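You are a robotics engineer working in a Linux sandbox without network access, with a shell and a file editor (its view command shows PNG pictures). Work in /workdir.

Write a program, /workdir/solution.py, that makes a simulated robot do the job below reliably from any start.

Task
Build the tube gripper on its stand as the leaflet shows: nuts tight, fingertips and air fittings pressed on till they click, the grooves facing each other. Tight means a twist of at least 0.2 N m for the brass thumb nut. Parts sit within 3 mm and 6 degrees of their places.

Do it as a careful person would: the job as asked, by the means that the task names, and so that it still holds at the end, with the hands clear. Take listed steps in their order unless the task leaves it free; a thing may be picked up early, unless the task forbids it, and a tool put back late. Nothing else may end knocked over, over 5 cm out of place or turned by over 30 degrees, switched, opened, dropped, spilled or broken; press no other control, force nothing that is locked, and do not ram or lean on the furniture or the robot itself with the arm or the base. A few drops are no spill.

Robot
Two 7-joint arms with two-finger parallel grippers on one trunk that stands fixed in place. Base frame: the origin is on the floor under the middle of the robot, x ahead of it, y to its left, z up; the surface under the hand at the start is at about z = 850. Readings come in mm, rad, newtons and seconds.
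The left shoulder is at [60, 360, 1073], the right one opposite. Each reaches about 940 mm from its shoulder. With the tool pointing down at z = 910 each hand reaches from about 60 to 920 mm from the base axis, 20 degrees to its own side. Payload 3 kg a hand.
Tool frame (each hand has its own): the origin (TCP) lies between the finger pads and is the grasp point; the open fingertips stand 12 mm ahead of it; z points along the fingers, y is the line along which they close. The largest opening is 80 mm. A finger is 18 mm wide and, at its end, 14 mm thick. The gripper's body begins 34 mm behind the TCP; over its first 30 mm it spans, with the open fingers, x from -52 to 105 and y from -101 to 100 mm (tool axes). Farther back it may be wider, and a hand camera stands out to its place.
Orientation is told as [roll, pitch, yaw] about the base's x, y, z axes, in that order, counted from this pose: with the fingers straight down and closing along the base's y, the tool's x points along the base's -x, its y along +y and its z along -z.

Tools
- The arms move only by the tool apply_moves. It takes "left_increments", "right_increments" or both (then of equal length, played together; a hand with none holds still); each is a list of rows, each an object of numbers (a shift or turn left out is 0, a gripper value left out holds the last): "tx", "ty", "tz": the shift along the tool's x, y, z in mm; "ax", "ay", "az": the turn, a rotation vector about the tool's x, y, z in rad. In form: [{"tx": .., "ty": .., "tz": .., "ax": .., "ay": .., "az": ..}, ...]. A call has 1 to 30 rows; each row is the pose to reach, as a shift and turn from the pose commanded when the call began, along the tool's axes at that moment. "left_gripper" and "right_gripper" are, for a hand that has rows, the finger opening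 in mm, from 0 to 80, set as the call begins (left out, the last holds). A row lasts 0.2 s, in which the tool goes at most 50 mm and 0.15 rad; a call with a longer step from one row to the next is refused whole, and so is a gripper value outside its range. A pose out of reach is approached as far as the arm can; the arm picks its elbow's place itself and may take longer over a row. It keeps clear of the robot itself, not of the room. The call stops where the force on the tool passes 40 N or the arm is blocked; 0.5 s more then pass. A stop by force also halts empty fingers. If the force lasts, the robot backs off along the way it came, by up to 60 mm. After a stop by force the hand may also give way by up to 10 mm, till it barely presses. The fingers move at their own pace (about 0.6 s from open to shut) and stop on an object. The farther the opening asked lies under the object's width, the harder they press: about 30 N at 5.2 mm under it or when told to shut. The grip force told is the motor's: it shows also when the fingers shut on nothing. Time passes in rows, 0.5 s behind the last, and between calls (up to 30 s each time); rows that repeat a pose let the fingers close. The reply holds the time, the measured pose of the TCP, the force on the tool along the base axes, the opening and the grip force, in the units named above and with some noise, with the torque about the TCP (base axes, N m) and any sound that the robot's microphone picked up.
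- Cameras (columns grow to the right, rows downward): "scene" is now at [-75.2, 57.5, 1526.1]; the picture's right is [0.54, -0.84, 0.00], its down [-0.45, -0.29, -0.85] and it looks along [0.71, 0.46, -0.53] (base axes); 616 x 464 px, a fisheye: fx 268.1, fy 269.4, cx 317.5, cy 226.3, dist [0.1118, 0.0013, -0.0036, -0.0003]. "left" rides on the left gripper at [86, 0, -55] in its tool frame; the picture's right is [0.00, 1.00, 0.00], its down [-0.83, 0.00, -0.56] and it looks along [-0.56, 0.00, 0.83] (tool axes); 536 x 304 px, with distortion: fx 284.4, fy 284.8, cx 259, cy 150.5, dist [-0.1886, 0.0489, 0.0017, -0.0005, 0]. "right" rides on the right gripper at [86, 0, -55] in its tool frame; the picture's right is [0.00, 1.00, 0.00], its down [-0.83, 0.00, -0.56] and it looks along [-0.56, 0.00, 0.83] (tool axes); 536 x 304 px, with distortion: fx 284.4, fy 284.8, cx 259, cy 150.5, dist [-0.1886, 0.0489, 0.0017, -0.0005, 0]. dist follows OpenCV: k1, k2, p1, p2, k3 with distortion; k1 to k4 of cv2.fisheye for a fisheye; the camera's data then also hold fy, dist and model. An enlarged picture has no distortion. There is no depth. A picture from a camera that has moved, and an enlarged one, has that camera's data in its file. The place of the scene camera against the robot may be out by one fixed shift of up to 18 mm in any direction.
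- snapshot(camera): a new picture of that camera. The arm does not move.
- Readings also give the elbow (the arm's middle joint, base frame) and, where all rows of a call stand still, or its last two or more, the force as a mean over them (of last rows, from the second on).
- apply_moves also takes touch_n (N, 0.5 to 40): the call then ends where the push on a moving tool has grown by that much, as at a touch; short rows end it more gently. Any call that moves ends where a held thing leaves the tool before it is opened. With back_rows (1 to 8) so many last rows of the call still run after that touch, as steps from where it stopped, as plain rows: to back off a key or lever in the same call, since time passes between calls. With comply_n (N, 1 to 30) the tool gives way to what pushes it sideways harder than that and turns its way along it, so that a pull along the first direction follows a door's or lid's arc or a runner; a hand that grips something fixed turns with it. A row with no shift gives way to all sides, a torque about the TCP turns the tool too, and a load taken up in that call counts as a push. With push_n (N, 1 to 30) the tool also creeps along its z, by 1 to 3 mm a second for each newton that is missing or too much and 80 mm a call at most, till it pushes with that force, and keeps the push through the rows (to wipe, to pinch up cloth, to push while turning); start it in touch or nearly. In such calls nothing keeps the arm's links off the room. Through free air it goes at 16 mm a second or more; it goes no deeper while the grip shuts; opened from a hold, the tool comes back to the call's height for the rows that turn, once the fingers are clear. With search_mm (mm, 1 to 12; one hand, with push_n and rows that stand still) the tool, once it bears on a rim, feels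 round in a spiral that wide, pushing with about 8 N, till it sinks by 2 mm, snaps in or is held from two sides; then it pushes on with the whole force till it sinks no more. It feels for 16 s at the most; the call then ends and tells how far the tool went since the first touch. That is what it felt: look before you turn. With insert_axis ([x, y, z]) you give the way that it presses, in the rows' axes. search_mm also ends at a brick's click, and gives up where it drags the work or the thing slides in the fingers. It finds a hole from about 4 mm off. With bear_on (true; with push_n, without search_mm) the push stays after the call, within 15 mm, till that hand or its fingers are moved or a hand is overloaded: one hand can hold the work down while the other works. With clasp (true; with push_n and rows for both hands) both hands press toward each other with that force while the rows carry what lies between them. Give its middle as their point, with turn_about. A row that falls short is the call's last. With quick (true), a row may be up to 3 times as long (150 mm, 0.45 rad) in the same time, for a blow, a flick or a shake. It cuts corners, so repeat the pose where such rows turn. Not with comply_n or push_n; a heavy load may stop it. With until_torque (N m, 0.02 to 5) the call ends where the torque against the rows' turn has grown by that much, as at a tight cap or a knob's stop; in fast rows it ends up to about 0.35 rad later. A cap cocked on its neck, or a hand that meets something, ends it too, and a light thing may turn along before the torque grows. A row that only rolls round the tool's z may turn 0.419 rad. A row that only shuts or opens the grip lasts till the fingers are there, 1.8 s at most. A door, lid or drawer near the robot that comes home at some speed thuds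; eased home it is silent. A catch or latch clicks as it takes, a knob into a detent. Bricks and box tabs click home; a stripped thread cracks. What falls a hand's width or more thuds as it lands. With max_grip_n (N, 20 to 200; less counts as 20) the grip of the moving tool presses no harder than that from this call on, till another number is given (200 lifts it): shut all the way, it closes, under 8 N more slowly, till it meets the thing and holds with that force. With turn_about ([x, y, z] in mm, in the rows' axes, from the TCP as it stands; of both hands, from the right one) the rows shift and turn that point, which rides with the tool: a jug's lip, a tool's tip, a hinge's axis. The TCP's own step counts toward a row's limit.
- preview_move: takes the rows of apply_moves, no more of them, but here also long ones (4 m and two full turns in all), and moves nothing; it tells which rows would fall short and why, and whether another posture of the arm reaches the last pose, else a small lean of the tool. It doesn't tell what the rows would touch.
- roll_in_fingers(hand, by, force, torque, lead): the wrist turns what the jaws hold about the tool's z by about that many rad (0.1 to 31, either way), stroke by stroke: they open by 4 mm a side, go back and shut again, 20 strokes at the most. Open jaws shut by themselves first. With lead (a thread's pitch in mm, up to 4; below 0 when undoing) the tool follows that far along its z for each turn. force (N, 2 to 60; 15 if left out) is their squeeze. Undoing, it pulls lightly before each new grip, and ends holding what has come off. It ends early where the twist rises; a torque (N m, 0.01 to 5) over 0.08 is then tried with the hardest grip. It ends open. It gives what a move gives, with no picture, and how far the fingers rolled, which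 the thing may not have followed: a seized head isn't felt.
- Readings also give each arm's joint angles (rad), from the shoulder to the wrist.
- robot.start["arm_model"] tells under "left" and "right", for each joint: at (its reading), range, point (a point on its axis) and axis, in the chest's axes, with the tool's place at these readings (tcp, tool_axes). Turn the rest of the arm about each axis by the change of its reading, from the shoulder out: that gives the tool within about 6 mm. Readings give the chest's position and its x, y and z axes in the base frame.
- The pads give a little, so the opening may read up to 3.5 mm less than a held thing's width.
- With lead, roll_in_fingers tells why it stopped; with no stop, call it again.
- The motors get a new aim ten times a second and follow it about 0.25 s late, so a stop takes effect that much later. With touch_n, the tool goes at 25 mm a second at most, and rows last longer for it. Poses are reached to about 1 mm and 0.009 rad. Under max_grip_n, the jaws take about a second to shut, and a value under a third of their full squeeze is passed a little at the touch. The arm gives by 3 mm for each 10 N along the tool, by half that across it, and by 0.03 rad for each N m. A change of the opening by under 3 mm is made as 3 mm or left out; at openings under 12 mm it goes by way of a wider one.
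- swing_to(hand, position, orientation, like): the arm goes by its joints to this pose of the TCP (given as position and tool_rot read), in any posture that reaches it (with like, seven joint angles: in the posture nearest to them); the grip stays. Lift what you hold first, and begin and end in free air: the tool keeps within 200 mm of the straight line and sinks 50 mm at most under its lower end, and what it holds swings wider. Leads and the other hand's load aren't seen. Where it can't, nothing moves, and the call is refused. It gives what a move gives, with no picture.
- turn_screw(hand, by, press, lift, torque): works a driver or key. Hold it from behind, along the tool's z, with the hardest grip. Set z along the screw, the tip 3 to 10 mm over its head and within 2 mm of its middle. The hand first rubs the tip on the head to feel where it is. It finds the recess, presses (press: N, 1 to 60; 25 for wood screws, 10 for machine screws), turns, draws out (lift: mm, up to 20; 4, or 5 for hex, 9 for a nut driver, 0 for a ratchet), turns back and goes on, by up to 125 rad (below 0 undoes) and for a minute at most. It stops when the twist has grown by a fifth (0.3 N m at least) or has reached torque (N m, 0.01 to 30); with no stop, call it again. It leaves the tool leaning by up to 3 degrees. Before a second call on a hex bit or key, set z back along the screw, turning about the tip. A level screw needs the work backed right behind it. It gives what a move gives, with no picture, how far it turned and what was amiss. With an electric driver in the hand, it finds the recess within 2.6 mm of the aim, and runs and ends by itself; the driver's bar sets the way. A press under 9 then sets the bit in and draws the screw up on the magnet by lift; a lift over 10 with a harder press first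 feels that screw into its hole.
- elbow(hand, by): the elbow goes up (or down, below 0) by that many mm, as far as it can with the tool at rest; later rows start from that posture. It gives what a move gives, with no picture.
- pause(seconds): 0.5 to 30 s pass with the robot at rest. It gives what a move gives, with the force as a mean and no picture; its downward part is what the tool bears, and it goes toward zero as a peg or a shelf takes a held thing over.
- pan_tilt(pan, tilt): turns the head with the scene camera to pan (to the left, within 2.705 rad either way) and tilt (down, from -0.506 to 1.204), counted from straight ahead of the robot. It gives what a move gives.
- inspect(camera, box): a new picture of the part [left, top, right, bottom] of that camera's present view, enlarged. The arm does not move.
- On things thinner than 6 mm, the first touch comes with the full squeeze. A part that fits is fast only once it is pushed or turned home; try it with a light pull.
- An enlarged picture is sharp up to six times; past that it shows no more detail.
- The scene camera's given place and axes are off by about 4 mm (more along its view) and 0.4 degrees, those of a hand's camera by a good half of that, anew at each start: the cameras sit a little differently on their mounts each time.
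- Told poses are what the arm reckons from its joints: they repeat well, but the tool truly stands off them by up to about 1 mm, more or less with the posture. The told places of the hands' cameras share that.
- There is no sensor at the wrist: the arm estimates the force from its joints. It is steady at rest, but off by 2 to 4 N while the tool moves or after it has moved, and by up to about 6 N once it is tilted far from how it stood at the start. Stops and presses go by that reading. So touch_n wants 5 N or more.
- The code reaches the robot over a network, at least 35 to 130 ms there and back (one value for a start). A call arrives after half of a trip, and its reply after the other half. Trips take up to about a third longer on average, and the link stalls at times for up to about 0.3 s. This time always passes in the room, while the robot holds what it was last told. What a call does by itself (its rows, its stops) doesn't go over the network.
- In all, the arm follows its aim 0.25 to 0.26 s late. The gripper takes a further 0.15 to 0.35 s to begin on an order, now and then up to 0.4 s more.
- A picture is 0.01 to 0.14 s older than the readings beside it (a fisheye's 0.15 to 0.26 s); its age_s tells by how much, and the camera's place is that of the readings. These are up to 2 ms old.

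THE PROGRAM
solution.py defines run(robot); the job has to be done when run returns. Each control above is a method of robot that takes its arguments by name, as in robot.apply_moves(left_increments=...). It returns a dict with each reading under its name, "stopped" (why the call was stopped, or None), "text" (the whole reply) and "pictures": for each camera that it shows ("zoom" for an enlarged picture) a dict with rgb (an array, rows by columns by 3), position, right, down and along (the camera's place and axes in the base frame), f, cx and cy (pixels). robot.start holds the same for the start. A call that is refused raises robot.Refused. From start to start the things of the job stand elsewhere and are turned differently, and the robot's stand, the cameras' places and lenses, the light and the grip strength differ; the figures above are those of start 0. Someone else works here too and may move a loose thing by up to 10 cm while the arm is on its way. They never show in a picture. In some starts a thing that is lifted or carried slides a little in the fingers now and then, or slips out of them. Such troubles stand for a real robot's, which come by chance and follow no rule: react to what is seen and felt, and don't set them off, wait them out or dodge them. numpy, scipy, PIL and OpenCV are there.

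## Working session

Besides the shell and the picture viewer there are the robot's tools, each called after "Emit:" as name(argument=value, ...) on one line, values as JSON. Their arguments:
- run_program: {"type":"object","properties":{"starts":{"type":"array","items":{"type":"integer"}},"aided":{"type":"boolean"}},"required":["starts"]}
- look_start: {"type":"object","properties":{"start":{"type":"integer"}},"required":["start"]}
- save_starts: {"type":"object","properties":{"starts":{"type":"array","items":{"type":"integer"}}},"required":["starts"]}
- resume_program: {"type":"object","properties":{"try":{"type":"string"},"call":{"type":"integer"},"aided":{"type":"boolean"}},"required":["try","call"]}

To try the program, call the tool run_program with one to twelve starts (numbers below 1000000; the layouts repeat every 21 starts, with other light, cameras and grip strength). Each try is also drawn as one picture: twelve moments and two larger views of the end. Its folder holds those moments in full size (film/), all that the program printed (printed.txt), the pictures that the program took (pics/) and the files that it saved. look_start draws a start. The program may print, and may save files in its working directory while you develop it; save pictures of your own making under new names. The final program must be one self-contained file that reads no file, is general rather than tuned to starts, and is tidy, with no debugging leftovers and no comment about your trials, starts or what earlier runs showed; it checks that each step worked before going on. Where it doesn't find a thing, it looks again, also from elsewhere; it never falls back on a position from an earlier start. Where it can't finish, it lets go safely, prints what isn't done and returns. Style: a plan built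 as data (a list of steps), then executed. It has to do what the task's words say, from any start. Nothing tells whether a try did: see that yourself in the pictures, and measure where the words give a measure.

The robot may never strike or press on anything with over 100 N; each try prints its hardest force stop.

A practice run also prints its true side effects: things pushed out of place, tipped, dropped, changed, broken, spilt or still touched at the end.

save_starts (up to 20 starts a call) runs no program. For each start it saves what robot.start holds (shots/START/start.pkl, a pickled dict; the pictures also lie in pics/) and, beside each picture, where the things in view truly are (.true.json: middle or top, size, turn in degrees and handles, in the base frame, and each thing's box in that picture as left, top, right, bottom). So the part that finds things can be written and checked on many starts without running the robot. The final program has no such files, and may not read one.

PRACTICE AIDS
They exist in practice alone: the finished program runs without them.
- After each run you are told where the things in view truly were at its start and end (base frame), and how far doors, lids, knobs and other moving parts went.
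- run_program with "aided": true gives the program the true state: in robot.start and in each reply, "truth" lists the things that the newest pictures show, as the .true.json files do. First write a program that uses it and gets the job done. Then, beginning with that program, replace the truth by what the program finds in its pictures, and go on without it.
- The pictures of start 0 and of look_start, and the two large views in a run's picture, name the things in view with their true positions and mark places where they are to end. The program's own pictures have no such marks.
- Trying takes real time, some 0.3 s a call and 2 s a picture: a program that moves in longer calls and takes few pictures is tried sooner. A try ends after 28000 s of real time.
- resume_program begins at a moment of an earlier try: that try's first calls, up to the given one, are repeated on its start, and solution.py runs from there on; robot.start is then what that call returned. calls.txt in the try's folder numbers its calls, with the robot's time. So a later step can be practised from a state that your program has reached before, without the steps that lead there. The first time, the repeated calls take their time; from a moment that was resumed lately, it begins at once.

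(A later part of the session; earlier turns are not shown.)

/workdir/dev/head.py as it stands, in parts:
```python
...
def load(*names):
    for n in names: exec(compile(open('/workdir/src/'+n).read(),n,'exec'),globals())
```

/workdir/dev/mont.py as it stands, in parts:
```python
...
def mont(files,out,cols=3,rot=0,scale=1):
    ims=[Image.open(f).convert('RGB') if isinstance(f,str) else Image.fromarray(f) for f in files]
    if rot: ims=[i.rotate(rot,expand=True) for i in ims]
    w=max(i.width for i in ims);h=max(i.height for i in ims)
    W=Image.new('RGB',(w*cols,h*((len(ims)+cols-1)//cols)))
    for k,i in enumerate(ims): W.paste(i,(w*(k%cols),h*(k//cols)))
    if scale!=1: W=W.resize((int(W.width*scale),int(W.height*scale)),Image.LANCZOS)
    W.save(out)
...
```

```bash
cd /workdir && ls -la . src dev && cat src/10_geometry.py src/50_chain.py dev/head.py dev/xlib.py dev/mont.py
```

```text
.:
total 40
drwxr-xr-x  8 agent agent 4096 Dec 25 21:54 .
drwxr-xr-x 22 root  root  4096 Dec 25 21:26 ..
drwxr-xr-x  3 agent agent 4096 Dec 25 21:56 dev
drwxr-xr-x  2 agent agent 4096 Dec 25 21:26 pics
drwxr-xr-x 23 agent agent 4096 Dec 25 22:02 runs
drwxr-xr-x 22 agent agent 4096 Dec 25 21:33 shots
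-rw-r--r--  1 agent agent 4332 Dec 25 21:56 solution.py
drwxr-xr-x  2 agent agent 4096 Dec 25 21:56 src
drwxr-xr-x  3 agent agent 4096 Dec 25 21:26 start0

dev:
total 56
drwxr-xr-x 3 agent agent 4096 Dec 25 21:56 .
drwxr-xr-x 8 agent agent 4096 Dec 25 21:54 ..
drwxr-xr-x 2 agent agent 4096 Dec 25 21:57 __pycache__
-rw-r--r-- 1 agent agent 4332 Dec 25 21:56 collect.py
-rw-r--r-- 1 agent agent  324 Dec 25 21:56 head.py
-rw-r--r-- 1 agent agent 1119 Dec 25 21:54 meas1.py
-rw-r--r-- 1 agent agent 1866 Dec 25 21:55 meas2.py
-rw-r--r-- 1 agent agent 3130 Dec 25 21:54 models0.py
-rw-r--r-- 1 agent agent  632 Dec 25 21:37 mont.py
-rw-r--r-- 1 agent agent  594 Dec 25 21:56 t1.py
-rw-r--r-- 1 agent agent 6611 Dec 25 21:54 v0.py
-rw-r--r-- 1 agent agent 2225 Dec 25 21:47 xlib.py

src:
total 16
drwxr-xr-x 2 agent agent 4096 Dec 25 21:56 .
drwxr-xr-x 8 agent agent 4096 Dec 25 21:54 ..
-rw-r--r-- 1 agent agent 2419 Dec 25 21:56 10_geometry.py
-rw-r--r-- 1 agent agent 3172 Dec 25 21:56 50_chain.py
# ---------------------------------------------------------------- poses (4 x 4 matrices, mm)

DOWN = np.diag([-1.0, 1.0, -1.0])
X_AXIS, Y_AXIS, Z_AXIS = np.eye(3)


def frame(shift=(0, 0, 0), turn=(0, 0, 0)):
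    """The pose with this shift and rotation vector; stacks of either give a stack of poses."""
    shift, turn = np.broadcast_arrays(np.asarray(shift, float), np.asarray(turn, float))
    pose = np.zeros(shift.shape[:-1] + (4, 4))
    pose[..., :3, :3] = Rotation.from_rotvec(turn.reshape(-1, 3).copy()).as_matrix().reshape(shift.shape[:-1] + (3, 3))
    pose[..., :3, 3] = shift
    pose[..., 3, 3] = 1
    return pose


def spin(axis, angle):
    return frame(turn=np.multiply.outer(angle, axis))


def from_axes(x, y, z, origin=(0, 0, 0)):
    u, _, vt = np.linalg.svd(np.column_stack([x, y, z]))
    pose = frame(origin)
    pose[:3, :3] = u @ vt
    return pose


def from_reading(position, angles):
    return from_axes(*(Rotation.from_euler("xyz", angles).as_matrix() @ DOWN).T, position)


def to_angles(pose):
    return Rotation.from_matrix(pose[:3, :3] @ DOWN).as_euler("xyz")


def put(pose, points):
    """Points (n x 3, or one) carried by a pose or by each of a stack of poses."""
    points = np.asarray(points, float)
    origin = pose[..., None, :3, 3] if points.ndim > 1 else pose[..., :3, 3]
    return points @ np.swapaxes(pose[..., :3, :3], -1, -2) + origin


def turn_of(pose):
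    turns = Rotation.from_matrix(pose[..., :3, :3].reshape(-1, 3, 3)).as_rotvec()
    return turns.reshape(pose.shape[:-2] + (3,))


def moved(pose, shift):
    """The pose shifted along the base axes."""
    return frame(shift) @ pose


def unit(vectors):
    vectors = np.asarray(vectors, float)
    return vectors / np.maximum(norm(vectors, axis=-1, keepdims=True), 1e-9)


def between(a, b, share):
    """The pose (or poses) that share of the way from a to b."""
    step = inv(a) @ b
    return a @ frame(np.multiply.outer(share, step[:3, 3]), np.multiply.outer(share, turn_of(step)))


def heading(vector):
    return np.arctan2(vector[1], vector[0])


def tipped_to(pose, own_axis, direction):
    """The pose turned about its origin, by the shortest way, till own_axis lies along direction."""
    axis = pose[:3, :3] @ own_axis
    cross = np.cross(axis, direction)
    result = spin(unit(cross), np.arctan2(norm(cross), axis @ direction)) @ pose
    result[:3, 3] = pose[:3, 3]
    return result
# ---------------------------------------------------------------- arm kinematics

class Chain:
    """One arm's joints, from the model that the robot tells at the start."""

    REST = np.array([0.0, 0.1, 0.0, 2.0, 0.0, 1.1, 0.0])
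    PULL = np.array([0.3, 0.0, 1.0, 0.0, 0.15, 0.0, 0.0])
    BENT_ELBOW = 0.75

    def __init__(self, model, chest):
        self.at = np.array(model["at"])
        self.low, self.high = np.array(model["range"]).T
        self.low[3] = self.BENT_ELBOW
        self.points = put(chest, model["point"])
        self.axes = unit(model["axis"]) @ chest[:3, :3].T
        self.tool = chest @ from_axes(*model["tool_axes"], model["tcp"])
        self.shoulder = self.points[0]
        self.crosses = np.cross(np.eye(3), self.axes[:, None])

    def forward(self, angles):
        """Tool poses, joint points and joint axes for a stack of joint angles."""
        carry = np.tile(np.eye(4), (len(angles), 1, 1))
        points, axes = [], []
        for joint, cross in enumerate(self.crosses):
            points.append(put(carry, self.points[joint]))
            axes.append(carry[:, :3, :3] @ self.axes[joint])
            change = (angles[:, joint] - self.at[joint])[:, None, None]
            step = np.tile(np.eye(4), (len(angles), 1, 1))
            step[:, :3, :3] += np.sin(change) * cross + (1 - np.cos(change)) * (cross @ cross)
            step[:, :3, 3] = self.points[joint] - step[:, :3, :3] @ self.points[joint]
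            carry = carry @ step
        return carry @ self.tool, np.stack(points, 1), np.stack(axes, 1)

    def solve(self, targets):
        """Elbow-up joint angles for a stack of tool poses, and their room to the joint limits (< 0: out of reach)."""
        angles = np.tile(self.REST, (len(targets), 1))
        away = targets[:, :3, 3] - self.shoulder
        angles[:, 0] = np.arctan2(away[:, 1], away[:, 0]) * self.axes[0, 2]
        for _ in range(24):
            tools, points, axes = self.forward(angles)
            twist = np.swapaxes(tools[:, :3, :3], 1, 2) @ targets[:, :3, :3]
            twist = np.arctan2(twist[:, 1, 0] - twist[:, 0, 1], twist[:, 0, 0] + twist[:, 1, 1])
            angles[:, 6] += twist * np.sign((axes[:, 6] * tools[:, :3, 2]).sum(1))
            error = np.hstack([(targets - tools)[:, :3, 3] / 300, np.cross(tools[:, :3, 2], targets[:, :3, 2])])
            jacobian = np.concatenate([np.cross(axes, tools[:, None, :3, 3] - points) / 300, axes], 2)
            pull = 0.4 * self.PULL * (self.REST - angles)
            gram = np.swapaxes(jacobian, 1, 2) @ jacobian + 1e-3 * np.eye(6)
            rest = error - (pull[:, None] @ jacobian)[:, 0]
            step = pull + (jacobian @ np.linalg.solve(gram, rest[..., None]))[..., 0]
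            angles += step / np.maximum(1, np.abs(step).max(1, keepdims=True) / 0.4)
            angles[:, :6] = np.clip(angles[:, :6], self.low[:6], self.high[:6])
        middle = (self.low[6] + self.high[6]) / 2
        angles[:, 6] = (angles[:, 6] - middle + np.pi) % (2 * np.pi) - np.pi + middle
        room = np.minimum(angles - self.low, self.high - angles).min(1)
        return angles, np.where(norm(error, axis=1) < 0.02, room, -1.0)
import numpy as np, cv2, pickle, time, sys
from numpy.linalg import inv, norm
from scipy.spatial.transform import Rotation
from scipy.spatial import ConvexHull
np.set_printoptions(precision=3,suppress=True,linewidth=200)
def load(*names):
    for n in names: exec(compile(open('/workdir/src/'+n).read(),n,'exec'),globals())
import numpy as np, pickle, os, time, cv2
from scipy.spatial.transform import Rotation as Rot
from PIL import Image
R0=np.diag([-1.,1,-1])
CAM=np.array([86.,0,-55]); CAL=np.array([-0.56,0,0.83]); CAL/=np.linalg.norm(CAL)
def R_of(rpy): return Rot.from_euler('xyz',rpy).as_matrix()@R0
def rpy_of(R): return Rot.from_matrix(R@R0.T).as_euler('xyz')
def proj(p,X):
    X=np.asarray(X,float)-p['position']
    x,y,z=X@p['right'],X@p['down'],X@p['along']
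    x=x/z;y=y/z
    if p.get('model')=='radial':
        k1,k2,p1,p2,k3=p['dist']; r=x*x+y*y; c=1+k1*r+k2*r*r+k3*r**3
        x,y=x*c+2*p1*x*y+p2*(r+2*x*x),y*c+p1*(r+2*y*y)+2*p2*x*y
    elif p.get('model')=='fisheye':
        k=p['dist']; r=np.hypot(x,y); t=np.arctan(r); td=t*(1+k[0]*t**2+k[1]*t**4+k[2]*t**6+k[3]*t**8); x,y=x*td/r,y*td/r
    return np.stack([p['f']*x+p['cx'],p.get('fy',p['f'])*y+p['cy']],-1)
def look_pose(target,dist,yaw,pitch):
    R=R_of([0,pitch,yaw]); c=np.asarray(target,float)-R@CAL*dist
    return c-R@CAM,rpy_of(R)
def save(name,obj): pickle.dump(obj,open(name+'.pkl','wb'))
def zoom_at(robot,cam,full,X,half):
    u,v=proj(full,X); h=half*304/536
    b=[u-half,v-h,u+half,v+h]
    b=[int(round(max(0,b[0]))),int(round(max(0,b[1]))),int(round(min(536,b[2]))),int(round(min(304,b[3])))]
    return robot.inspect(camera=cam,box=b)['pictures']['zoom']
def ortho(p,O,U,V,ur,vr,s,grid=10):
    u=np.arange(ur[0],ur[1],1/s);v=np.arange(vr[1],vr[0],-1/s)
    X=np.asarray(O,float)+u[None,:,None]*np.asarray(U,float)+v[:,None,None]*np.asarray(V,float)
    q=proj(p,X).astype(np.float32)
    im=cv2.remap(p['rgb'],q[...,0],q[...,1],cv2.INTER_CUBIC).copy()
    if grid:
        o=im.copy()
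        for a in np.arange(np.ceil(ur[0]/grid)*grid,ur[1],grid):
            x=int(round((a-ur[0])*s)); cv2.line(o,(x,0),(x,im.shape[0]),(255,0,0),1); cv2.putText(im,'%g'%a,(x+1,10),0,0.35,(255,255,0),1);cv2.putText(o,'%g'%a,(x+1,10),0,0.35,(255,255,0),1)
        for a in np.arange(np.ceil(vr[0]/grid)*grid,vr[1],grid):
            y=int(round((vr[1]-a)*s)); cv2.line(o,(0,y),(im.shape[1],y),(255,0,0),1); cv2.putText(im,'%g'%a,(1,y-1),0,0.35,(255,255,0),1);cv2.putText(o,'%g'%a,(1,y-1),0,0.35,(255,255,0),1)
        im=cv2.addWeighted(im,0.7,o,0.3,0)
    return im
import sys
from PIL import Image
def mont(files,out,cols=3,rot=0,scale=1):
    ims=[Image.open(f).convert('RGB') if isinstance(f,str) else Image.fromarray(f) for f in files]
    if rot: ims=[i.rotate(rot,expand=True) for i in ims]
    w=max(i.width for i in ims);h=max(i.height for i in ims)
    W=Image.new('RGB',(w*cols,h*((len(ims)+cols-1)//cols)))
    for k,i in enumerate(ims): W.paste(i,(w*(k%cols),h*(k//cols)))
    if scale!=1: W=W.resize((int(W.width*scale),int(W.height*scale)),Image.LANCZOS)
    W.save(out)
if __name__=='__main__':
    mont(sys.argv[5:],sys.argv[1],int(sys.argv[2]),int(sys.argv[3]),float(sys.argv[4]))
```

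```bash
cd /workdir && cat dev/v0.py dev/models0.py dev/collect.py
```

```text
"""first vision core, for measuring the parts"""
import numpy as np, cv2
from scipy.spatial.transform import Rotation
from scipy.spatial import ConvexHull
def frame(p=(0,0,0),rot=(0,0,0)):
    T=np.eye(4); T[:3,:3]=Rotation.from_rotvec(rot).as_matrix(); T[:3,3]=p; return T
def inv(T): return np.linalg.inv(T)
def put(T,P): return np.asarray(P,float)@T[:3,:3].T+T[:3,3]
def unit(v): v=np.asarray(v,float); return v/np.maximum(np.linalg.norm(v,axis=-1,keepdims=True),1e-9)
class Shape:
    def __init__(s): s.P=[];s.Tn=[];s.cones=[];s.hulls=[];s.tag=[];s.cur=''
    def line(s,a,b,trim=1.0):
        a,b=np.array(a,float),np.array(b,float); L=np.linalg.norm(b-a); n=12
        t=np.linspace(trim/L,1-trim/L,n)[:,None]; s.P.append(a+t*(b-a)); s.Tn.append(np.tile((b-a)/L,(n,1))); s.tag+= [s.cur]*n
    def ring(s,x,y,z,r,n=32):
        a=np.arange(n)*2*np.pi/n; s.P.append(np.c_[x+r*np.cos(a),y+r*np.sin(a),np.full(n,z)]); s.Tn.append(np.c_[-np.sin(a),np.cos(a),0*a]); s.tag+=[s.cur]*n
    def solid(s,pts):
        e=ConvexHull(pts).equations; s.hulls.append(e[np.unique(e.round(4),axis=0,return_index=True)[1]])
    def prism(s,poly,z0,z1,top=True,bottom=True,sides=True,solid=True,trim=1.0):
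        for a,b in zip(poly,poly[1:]+poly[:1]):
            if top: s.line((*a,z1),(*b,z1),trim)
            if bottom: s.line((*a,z0),(*b,z0),trim)
            if sides: s.line((*a,z0),(*a,z1),min(trim,1))
        if solid: s.solid([(*a,z) for a in poly for z in (z0,z1)])
    def box(s,x0,x1,y0,y1,z0,z1,**k): s.prism([(x0,y0),(x1,y0),(x1,y1),(x0,y1)],z0,z1,**k)
    def rod(s,x,y,z0,r0,z1,r1=None,rings=(0,1),sil=True):
        r1=r0 if r1 is None else r1
        if 0 in rings: s.ring(x,y,z0,r0)
        if 1 in rings: s.ring(x,y,z1,r1)
        if sil: s.cones.append((x,y,z0,r0,z1,r1,s.cur))
        a=np.arange(16)*np.pi/8; s.solid([(x+r*np.cos(t),y+r*np.sin(t),z) for z,r in((z0,r0),(z1,r1)) for t in a])
    def samples(s,eye):
        P=list(s.P);T=list(s.Tn);tag=list(s.tag)
        for x,y,z0,r0,z1,r1,tg in s.cones:
            d=eye[:2]-(x,y); D=np.hypot(*d); c=(r0+(r1-r0)*(eye[2]-z0)/(z1-z0))/D
            for sg in (-1,1):
                a=np.arctan2(d[1],d[0])+sg*np.arccos(np.clip(c,-1,1)); u=np.array([np.cos(a),np.sin(a)])
                A=np.r_[(x,y)+r0*u,z0];B=np.r_[(x,y)+r1*u,z1]; t=np.linspace(.1,.9,10)[:,None]
                P.append(A+t*(B-A)-(0 if abs(c)<1 else np.r_[u,0]*2)); T.append(np.tile(unit(B-A),(10,1))); tag+=[tg]*10
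        return np.vstack(P),np.vstack(T),np.array(tag)
    def hidden(s,P,eye,eps=0.08):
        h=np.zeros(len(P),bool)
        for e in s.hulls:
            a=P@e[:,:3].T+e[:,3]+eps; b=eye@e[:,:3].T+e[:,3]+eps
            with np.errstate(all='ignore'): t=a/(a-b)
            t0=np.where(a>0,np.where(b<0,t,2),0).max(1); t1=np.where((b>0)&(a<=0),t,1).min(1)
            h|=t0<t1
        return h
class View:
    def __init__(s,p):
        s.T=np.eye(4); U,_,Vt=np.linalg.svd(np.c_[p['right'],p['down'],p['along']]); s.T[:3,:3]=U@Vt; s.T[:3,3]=p['position']
        s.f=p['f'];s.c=np.array([p['cx'],p['cy']]); s.rgb=p['rgb']; s.img=cv2.GaussianBlur(p['rgb'].astype(np.float32),(0,0),0.7)
def px(v,Pc,fs=1,dc=0): return v.f*fs*Pc[...,:2]/Pc[...,2:]+v.c+dc
def search(v,u,n,R):
    s=np.arange(-R-1,R+1.01,0.5); t=np.c_[-n[:,1],n[:,0]]
    prof=0
    for k in (-1.5,0,1.5):
        q=(u[:,None]+s[None,:,None]*n[:,None]+k*t[:,None]).astype(np.float32)
        prof=prof+cv2.remap(v.img,q[...,0],q[...,1],cv2.INTER_LINEAR,borderMode=cv2.BORDER_REPLICATE)/3
    g=np.linalg.norm(prof[:,2:]-prof[:,:-2],axis=2); s=s[1:-1]
    pk=(g[:,1:-1]>=g[:,:-2])&(g[:,1:-1]>g[:,2:])
    sc=np.where(pk,np.sqrt(g[:,1:-1])*np.exp(-0.5*(s[1:-1]/(0.6*R))**2),0); j=sc.argmax(1)+1; i=np.arange(len(u))
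    a,b,c=g[i,j-1],g[i,j],g[i,j+1]
    off=s[j]+0.25*(a-c)/np.minimum(a-2*b+c,-1e-6)
    return off,np.where(sc.max(1)>0,b,0)
def bundle(items,dims,free,cal,freecal,Rs=(14,10,7,5,4,3,3,3),draw=None,posew=None):
    """items: list of dict(make,T,views)"""
    for R in Rs:
        M=[]
        for it in items:
            sh=it['make'](dims); m=[]
            for v in it['views']:
                C=inv(v.T@frame(cal[:3],cal[3:6]))@it['T']; eye=inv(C)[:3,3]
                P,Tn,tag=sh.samples(eye); u=px(v,put(C,P),1+cal[6],cal[7:9]); d=unit(px(v,put(C,P+.1*Tn),1+cal[6],cal[7:9])-u); n=np.c_[-d[:,1],d[:,0]]
                ok=~sh.hidden(P,eye)&(u>4).all(1)&(u<np.array(v.rgb.shape[1::-1])-5).all(1)
                idx=np.nonzero(ok)[0]; off,g=search(v,u[idx],n[idx],R)
                w=np.clip((g-3)/12,0,1)
                m.append((idx,u[idx]+off[:,None]*n[idx],n[idx],w,tag[idx]))
            M.append(m)
        def res(x):
            D=dict(dims); 
            for k,dx in zip(free,x): D[k]+=dx
            c=cal.copy(); c[freecal]+=x[len(free):len(free)+len(freecal)]; o=len(free)+len(freecal); out=[]
            key=tuple(x[:len(free)])
            for j,(it,m) in enumerate(zip(items,M)):
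                if (j,key) not in cache: cache[j,key]=it['make'](D)
                sh=cache[j,key]; T=it['T']@frame(x[o+6*j:o+6*j+3],x[o+6*j+3:o+6*j+6])
                for v,(idx,t,n,w,_) in zip(it['views'],m):
                    C=inv(v.T@frame(c[:3],c[3:6]))@T; P=sh.samples(inv(C)[:3,3])[0][idx]
                    out.append(((px(v,put(C,P),1+c[6],c[7:9])-t)*n).sum(1))
            return np.concatenate(out)
        cache={}
        N=len(free)+len(freecal)+6*len(items); x=np.zeros(N); r=res(x); W=np.concatenate([a[3] for m in M for a in m])
        J=np.array([(res(x+1e-4*e)-r)/1e-4 for e in np.eye(N)]).T
        pri=np.r_[np.full(len(free),1.0),np.array([.3,.3,.3,100,100,100,100,.5,.5])[freecal],np.tile([.1,.1,.1,3,3,3],len(items))]
        for _ in range(6):
            w=W/(1+((r+J@x)/(0.2*R))**2); x=-np.linalg.solve((J.T*w)@J+np.diag(pri**2),(J.T*w)@r)
        for k,dx in zip(free,x): dims[k]+=dx
        cal[freecal]+=x[len(free):len(free)+len(freecal)]; o=len(free)+len(freecal)
        for j,it in enumerate(items): it['T']=it['T']@frame(x[o+6*j:o+6*j+3],x[o+6*j+3:o+6*j+6])
    rr=r+J@x; print('median res',np.median(np.abs(rr[W>.5])))
    return M
def overlay(it,dims,cal,scale=2):
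    sh=it['make'](dims); out=[]
    for v in it['views']:
        C=inv(v.T@frame(cal[:3],cal[3:6]))@it['T']; eye=inv(C)[:3,3]
        P,Tn,tag=sh.samples(eye); u=px(v,put(C,P),1+cal[6],cal[7:9])[~sh.hidden(P,eye)]
        im=cv2.resize(v.rgb,None,fx=scale,fy=scale,interpolation=cv2.INTER_CUBIC)
        for a in u: cv2.circle(im,tuple(np.round(((a+.5)*scale-.5)*16).astype(int).tolist()),16,(255,0,255),-1,cv2.LINE_AA,4)
        out.append(im)
    return out
from v0 import *
def stand(d):
    s=Shape(); s.box(-d['sL'],d['sL'],-d['sW'],d['sW'],0,d['sH'],sides=False,bottom=False,trim=5)
    for x,r,rt in ((-d['px'],d['pr1'],d['pt1']),(d['px'],d['pr2'],d['pt2'])):
        s.rod(x,d['py'],d['sH'],r,d['pz']-2,rings=()); s.rod(x,d['py'],d['pz']-2,r,d['pz'],rt,rings=(1,),sil=False)
    return s
def body(d):
    s=Shape(); s.box(-d['bL'],d['bL'],-d['bW'],d['bW'],0,d['bH'],sides=False,bottom=False,trim=5)
    s.box(-d['uL'],d['uL'],d['u0'],d['u1'],d['bH'],d['uH'],sides=False,bottom=False,trim=3)
    for g in (-1,1):
        a,b=sorted((g*d['j0'],g*d['j1'])); s.box(a,b,d['jy']-d['jW'],d['jy']+d['jW'],d['uH'],d['jH'],bottom=False,sides=False)
        s.rod(g*d['stx'],d['jy'],d['jH'],d['str'],d['stH']-1,rings=()); s.ring(g*d['stx'],d['jy'],d['stH'],d['stt'])
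        s.rod(g*d['dx'],d['jy'],d['jH'],d['dr'],d['dH']-.7,rings=()); s.ring(g*d['dx'],d['jy'],d['dH'],d['dt'])
        s.ring(g*d['h1'],d['hy'],d['bH'],d['h1r']); s.ring(g*d['h2'],d['hy'],d['bH'],d['h2r'])
        s.line((-7,d['jy']+g*d['rW'],d['rH']),(7,d['jy']+g*d['rW'],d['rH']))
    return s
def finger(d):
    s=Shape(); L=d['fL']; W=d['fW']
    s.solid([(x,y,z) for x in (0,L) for y in (-W,W) for z in (0,d['fH'])])
    for g in (-1,1):
        s.line((d['pT'],g*W,d['fH']),(L-2,g*W,d['fH'])); s.line((2,g*W,0),(L-2,g*W,0))
    s.line((L,-W+2,d['fH']),(L,W-2,d['fH'])); s.line((L,-W+2,0),(L,W-2,0)); s.line((0,-W+2,0),(0,W-2,0)); s.line((d['pT'],-W,d['fH']),(d['pT'],W,d['fH']))
    s.box(d['p0'],d['pT'],-d['pW'],d['pW'],d['fH'],d['pH'],bottom=False)
    s.box(d['t0'],d['t1'],-d['tW'],d['tW'],d['pH'],d['tH']-1.2,top=False,bottom=False)
    s.box(d['t0']+d['tc'],d['t1']-d['tc'],-d['tW']+d['tc'],d['tW']-d['tc'],d['tH']-1.2,d['tH'],bottom=False,sides=False,trim=.5)
    s.ring(d['f1'],0,d['fH'],d['f1r']); s.ring(d['f2'],0,d['fH'],d['f2r'])
    return s
def tip(d):
    s=Shape(); a,b,w=d['kL'],d['kW'],d['kv']
    s.prism([(-a,-b),(a,-b),(a,-w),(a-d['kd'],0),(a,w),(a,b),(-a,b)][::1],0,d['kH'],solid=False)
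    for g in (-1,1): s.solid([(x,g*y,z) for x,y in ((-a,-1),(-a,b),(a,b),(a,w),(a-d['kd']-1,-1)) for z in (0,d['kH'])])
    return s
def sensor(d):
    s=Shape(); s.rod(0,0,1.5,d['e0'],d['ez1'],rings=()); s.ring(0,0,d['ez0'],d['e0']); s.rod(0,0,d['ez1'],d['e1'],d['ez2']-1,rings=(0,)); s.rod(0,0,d['ez2'],d['e2'],43,rings=(1,))
    return s
def fitting(d):
    s=Shape(); s.rod(0,0,1.5,d['g0'],d['gz1'],rings=()); s.ring(0,0,0,d['gt']); s.rod(0,0,d['gz1'],d['g1'],d['gz2'],rings=(0,)); s.rod(0,0,d['gz3'],d['g2'],d['gH'])
    return s
def nut(d):
    s=Shape(); s.rod(0,0,d['nz'],d['nr'],16); s.ring(0,0,16,d['nh']); return s
dims=dict(sL=95,sW=57.5,sH=14,px=42,py=12,pr1=4,pr2=6,pt1=2.7,pt2=4.6,pz=30,
 bL=72,bW=38,bH=20,uL=72,u0=-4,u1=38,uH=42,j0=8,j1=69,jy=17,jW=11,jH=47,stx=58,str=3,stH=67,stt=2.2,dx=33,dr=2,dH=53,dt=1.4,h1=18,h2=54,hy=-25,h1r=4.25,h2r=6.25,rW=6,rH=44,
 fL=56,fW=9,fH=8,p0=0,pT=10,pW=9,pH=44,t0=2.5,t1=7.5,tW=5,tH=54,tc=1,f1=21,f2=46,f1r=2.3,f2r=3.3,
 kL=9.5,kW=10,kv=6,kd=6,kH=22,e0=6,ez0=3,ez1=21,e1=7,ez2=38,e2=4,g0=4,gt=2.8,gz1=10,g1=7,gz2=23,gz3=24,g2=6,gH=28,nz=4,nr=12.5,nh=3.2)
import sys; sys.path.insert(0,'/workdir/dev')
import head; head.load('10_geometry.py','50_chain.py')
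from head import *
from xlib import proj
MOUNT=from_axes([0,1,0],[-.8268,0,-.5625],[-.5625,0,.8268],[85.7,0,-55.2])
KINDS=('gripper body','gripper finger','jaw sensor','grooved fingertip','brass thumb nut','air fitting')
def run(robot):
    t0=time.time(); S=robot.start; st={'r':S}
    ch={h:Chain(S['arm_model'][h],from_axes(*S['chest axes'],S['chest position'])) for h in ('left','right')}
    truth={}
    def note(r):
        for t in r.get('truth',[]): truth[t['name'],tuple(t['centre'])]=t
        return r
    note(S)
    def cur(h): return from_reading(st['r'][h+'_position'],st['r'][h+'_tool_rot'])
    def line(h,T,**k):
        d=inv(cur(h))@T; w=turn_of(d); n=int(max(norm(d[:3,3])/40,norm(w)/.13))+1
        rows=[dict(zip(('tx','ty','tz','ax','ay','az'),map(float,np.r_[d[:3,3],w]*i/n))) for i in range(1,n+1)]
        st['r']=note(robot.apply_moves(**{h+'_increments':rows+rows[-1:]},**k))
        e=inv(T)@cur(h); errs.append(np.r_[e[:3,3],turn_of(e)*1000])
    def swing(h,T):
        q,room=ch[h].solve(T[None])
        robot.swing_to(hand=h,position=T[:3,3].tolist(),orientation=to_angles(T).tolist(),like=q[0].tolist())
        st['r']=note(robot.pause(seconds=0.5))
    def look(X,d,yaw,pitch):
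        T=from_reading([0,0,0],[0,pitch,yaw]); C=T@MOUNT
        return moved(T,np.array(X)-C[:3,2]*d-C[:3,3])
    def shot(h,cx,cy,zoom):
        w,hh=268/zoom,152/zoom; cx=np.clip(cx,w,536-w); cy=np.clip(cy,hh,304-hh)
        p=note(robot.inspect(camera=h,box=[int(cx-w),int(cy-hh),int(cx+w),int(cy+hh)]))['pictures']['zoom']
        p['tool']=cur(h); p['gap']=st['r'][h+'_finger_gap']; p['hand']=h; return p
    def shot_at(h,X,zoom):
        C=cur(h)@MOUNT; p=dict(S['pictures'][h],position=C[:3,3],right=C[:3,0],down=C[:3,1],along=C[:3,2])
        return shot(h,*proj(p,X),zoom)
    def trio(T,b): 
        C=T@MOUNT; return [moved(T,C[:3,0]*b),T,moved(T,C[:3,1]*b*.7)]
    errs=[]; out=dict(pads={},stand={},survey=[],parts=[])
    park={'left':from_reading([420,470,1200],[0,0,0]),'right':from_reading([420,-470,1200],[0,0,0])}
    for h in park: swing(h,park[h])
    stand=[t for t in truth.values() if t['name']=='service stand'][0]; sx,sy,_=stand['centre']
    r=robot.pan_tilt(pan=float(np.arctan2(sy,sx+60)),tilt=0.75)
    out['scene']=[note(robot.snapshot(camera='scene'))['pictures']['scene']]
    for h in park:
        out['pads'][h]=[]
        for g in (0,40,80):
            st['r']=robot.apply_moves(**{h+'_increments':[{'tx':0}]*3,h+'_gripper':g})
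            for s in ((0,) if g==0 else (-1,1)): out['pads'][h].append(shot_at(h,put(cur(h),[0,s*(g/2+5),2]),3.6))
        for dy in ((330,110) if h=='left' else (-330,-110)):
            T=look([sx+10,sy+dy,850],430,0,0.15); col=[]
            for i,P in enumerate(trio(T,50)):
                (swing if i==0 else line)(h,P)
                col.append([shot(h,259,95,1.6),shot(h,259,200,1.6)])
            out['survey']+=[[c[k] for c in col] for k in (0,1)]
        out['stand'][h]=[]
        for yaw,pitch,d in ((0,-.3,250),(0,0.3,230),(-1.3,0,230),(1.2,0,230),(-1.3,0,190)):
            if h=='right': yaw=-yaw+.5
            T=look([sx,sy,875],d,yaw,pitch)
            if ch[h].solve(T[None])[1][0]<0.03: continue
            swing(h,T); out['stand'][h].append(shot_at(h,[sx,sy,875],1.9*d/230))
        for t in list(truth.values()):
            if t['name'] not in KINDS: continue
            c=np.array(t['centre'])
            if (c[1]>20)!=(h=='left'): continue
            az=heading(c-ch[h].shoulder)
            for pitch in (0.2,0,-.2,-.4):
                Ts=trio(look(c,270 if t['name']=='gripper body' else 250,az*.5,pitch),45)
                if ch[h].solve(np.array(Ts))[1].min()>0.03: break
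            else: print('unreachable',t); continue
            wide=[];near=[]
            for i,P in enumerate(Ts):
                (swing if i==0 else line)(h,P)
                wide.append(shot(h,259,140,1.3)); near.append(shot_at(h,c,{'gripper body':1.8,'gripper finger':3.2}.get(t['name'],4.2)))
            out['parts'].append(dict(t=t,wide=wide,near=near))
        swing(h,park[h])
    out['truth']=list(truth.values())
    pickle.dump(out,open('data.pkl','wb'))
    print(np.abs(errs).mean(0),np.abs(errs).max(0),time.time()-t0)
```

View /workdir/start0/pics/000_scene.png

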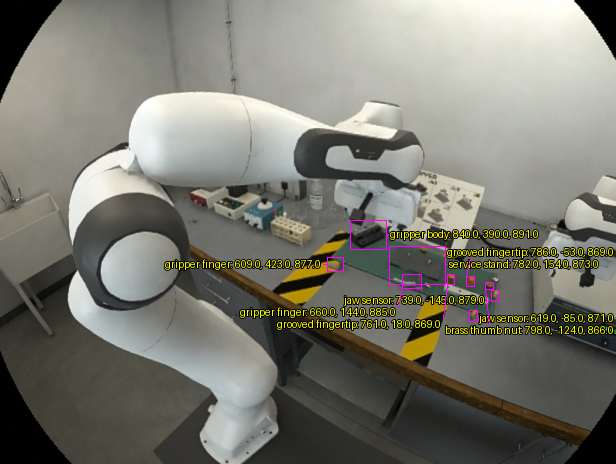

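```bash
cd /workdir && ls runs runs/007_start7 && cat > dev/show1.py <<'E'
import sys,pickle; sys.path.insert(0,'/workdir/dev')
from mont import mont
import glob
s=sys.argv[1]
D=pickle.load(open(glob.glob(f'/workdir/runs/00[78]_start{s}/data.pkl')[0],'rb'))
o=[0,2,6,4,1,3,7,5]
mont([D['survey'][i][1]['rgb'] for i in o],'/tmp/a.png',4,180,0.9)
mont([p['near'][1]['rgb'] for p in D['parts']],'/tmp/b.png',4,180,0.9)
mont([D['scene'][0]['rgb']],'/tmp/c.png',1,0,2)
for t in D['truth']: print(t)
E
python3 dev/show1.py 7
```

```text
runs:
002_start1
003_start4
004_start4
005_start4
006_start4
007_start13
007_start18
007_start7
007_start9
008_start0
008_start1
008_start10
008_start11
008_start12
008_start15
008_start16
008_start17
008_start2
008_start5
008_start6
008_start8

runs/007_start7:
calls.txt
data.pkl
film
film.png
pics
printed.txt
solution.py
{'name': 'service stand', 'centre': [718.0, 60.0, 873.0], 'size': [190.0, 115.0, 30.0], 'yaw': -90.0, 'tilt': 0, 'foot_top_z': [858.0, 888.0]}
{'name': 'gripper body', 'centre': [793.0, 365.0, 891.0], 'size': [144.0, 76.0, 67.0], 'yaw': -79.0, 'tilt': 0, 'foot_top_z': [858.0, 925.0]}
{'name': 'gripper finger', 'centre': [552.0, 175.0, 859.0], 'size': [56.0, 18.0, 54.0], 'yaw': 86.0, 'tilt': 90, 'foot_top_z': [850.0, 868.0]}
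{'name': 'jaw sensor', 'centre': [689.0, -184.0, 879.0], 'size': [14.0, 14.0, 43.0], 'yaw': -14.0, 'tilt': 0, 'foot_top_z': [858.0, 901.0]}
{'name': 'gripper finger', 'centre': [582.0, 334.0, 886.0], 'size': [56.0, 18.0, 54.0], 'yaw': 29.0, 'tilt': 24, 'foot_top_z': [850.0, 922.0]}
{'name': 'jaw sensor', 'centre': [643.0, -313.0, 871.0], 'size': [14.0, 14.0, 43.0], 'yaw': -155.0, 'tilt': 0, 'foot_top_z': [850.0, 893.0]}
{'name': 'grooved fingertip', 'centre': [823.0, -177.0, 869.0], 'size': [19.0, 20.0, 22.0], 'yaw': 25.0, 'tilt': 0, 'foot_top_z': [858.0, 880.0]}
{'name': 'brass thumb nut', 'centre': [817.0, 90.0, 866.0], 'size': [26.0, 26.0, 16.0], 'yaw': 1.0, 'tilt': 0, 'foot_top_z': [858.0, 874.0]}
{'name': 'air fitting', 'centre': [632.0, 147.0, 865.0], 'size': [14.0, 14.0, 28.0], 'yaw': -20.0, 'tilt': 91, 'foot_top_z': [857.0, 873.0]}
{'name': 'grooved fingertip', 'centre': [799.0, -93.0, 869.0], 'size': [19.0, 20.0, 22.0], 'yaw': 85.0, 'tilt': 0, 'foot_top_z': [858.0, 880.0]}
{'name': 'brass thumb nut', 'centre': [832.0, -25.0, 866.0], 'size': [26.0, 26.0, 16.0], 'yaw': -50.0, 'tilt': 0, 'foot_top_z': [858.0, 874.0]}
{'name': 'air fitting', 'centre': [705.0, -236.0, 865.0], 'size': [14.0, 14.0, 28.0], 'yaw': 45.0, 'tilt': 91, 'foot_top_z': [857.0, 873.0]}
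{'name': 'gripper kit board', 'centre': [710.0, 60.0, 860.0], 'size': [620.0, 250.0, 20.0], 'yaw': -90.0, 'tilt': 0, 'foot_top_z': [850.0, 870.0]}
{'name': 'blank tube', 'centre': [621.0, 526.0, 905.0], 'size': [12.0, 12.0, 100.0], 'yaw': -90.0, 'tilt': 1, 'foot_top_z': [855.0, 955.0]}
{'name': 'sample tube', 'centre': [621.0, 578.0, 905.0], 'size': [12.0, 12.0, 100.0], 'yaw': -90.0, 'tilt': 1, 'foot_top_z': [855.0, 955.0]}
{'name': 'glass test tube', 'centre': [647.0, 577.0, 905.0], 'size': [12.0, 12.0, 100.0], 'yaw': -90.0, 'tilt': 1, 'foot_top_z': [855.0, 955.0]}
{'name': 'cream tube rack', 'centre': [635.0, 590.0, 881.0], 'size': [168.0, 66.0, 62.0], 'yaw': -90.0, 'tilt': 0, 'foot_top_z': [850.0, 912.0]}
{'name': 'lab beaker', 'centre': [780.0, 540.0, 897.0], 'size': [75.0, 71.0, 95.0], 'yaw': -70.0, 'tilt': 0, 'foot_top_z': [850.0, 945.0]}
{'name': 'gripper leaflet', 'centre': [975.0, 108.0, 983.0], 'size': [420.0, 193.0, 265.0], 'yaw': -93.0, 'tilt': 0, 'foot_top_z': [850.0, 1115.0]}
{'name': 'conical flask', 'centre': [890.0, 500.0, 922.0], 'size': [84.0, 84.0, 145.0], 'yaw': -90.0, 'tilt': 0, 'foot_top_z': [850.0, 995.0]}
{'name': 'bottle cap', 'centre': [990.0, 485.0, 968.0], 'size': [32.0, 32.0, 16.0], 'yaw': -105.0, 'tilt': 0, 'foot_top_z': [960.0, 976.0]}
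```

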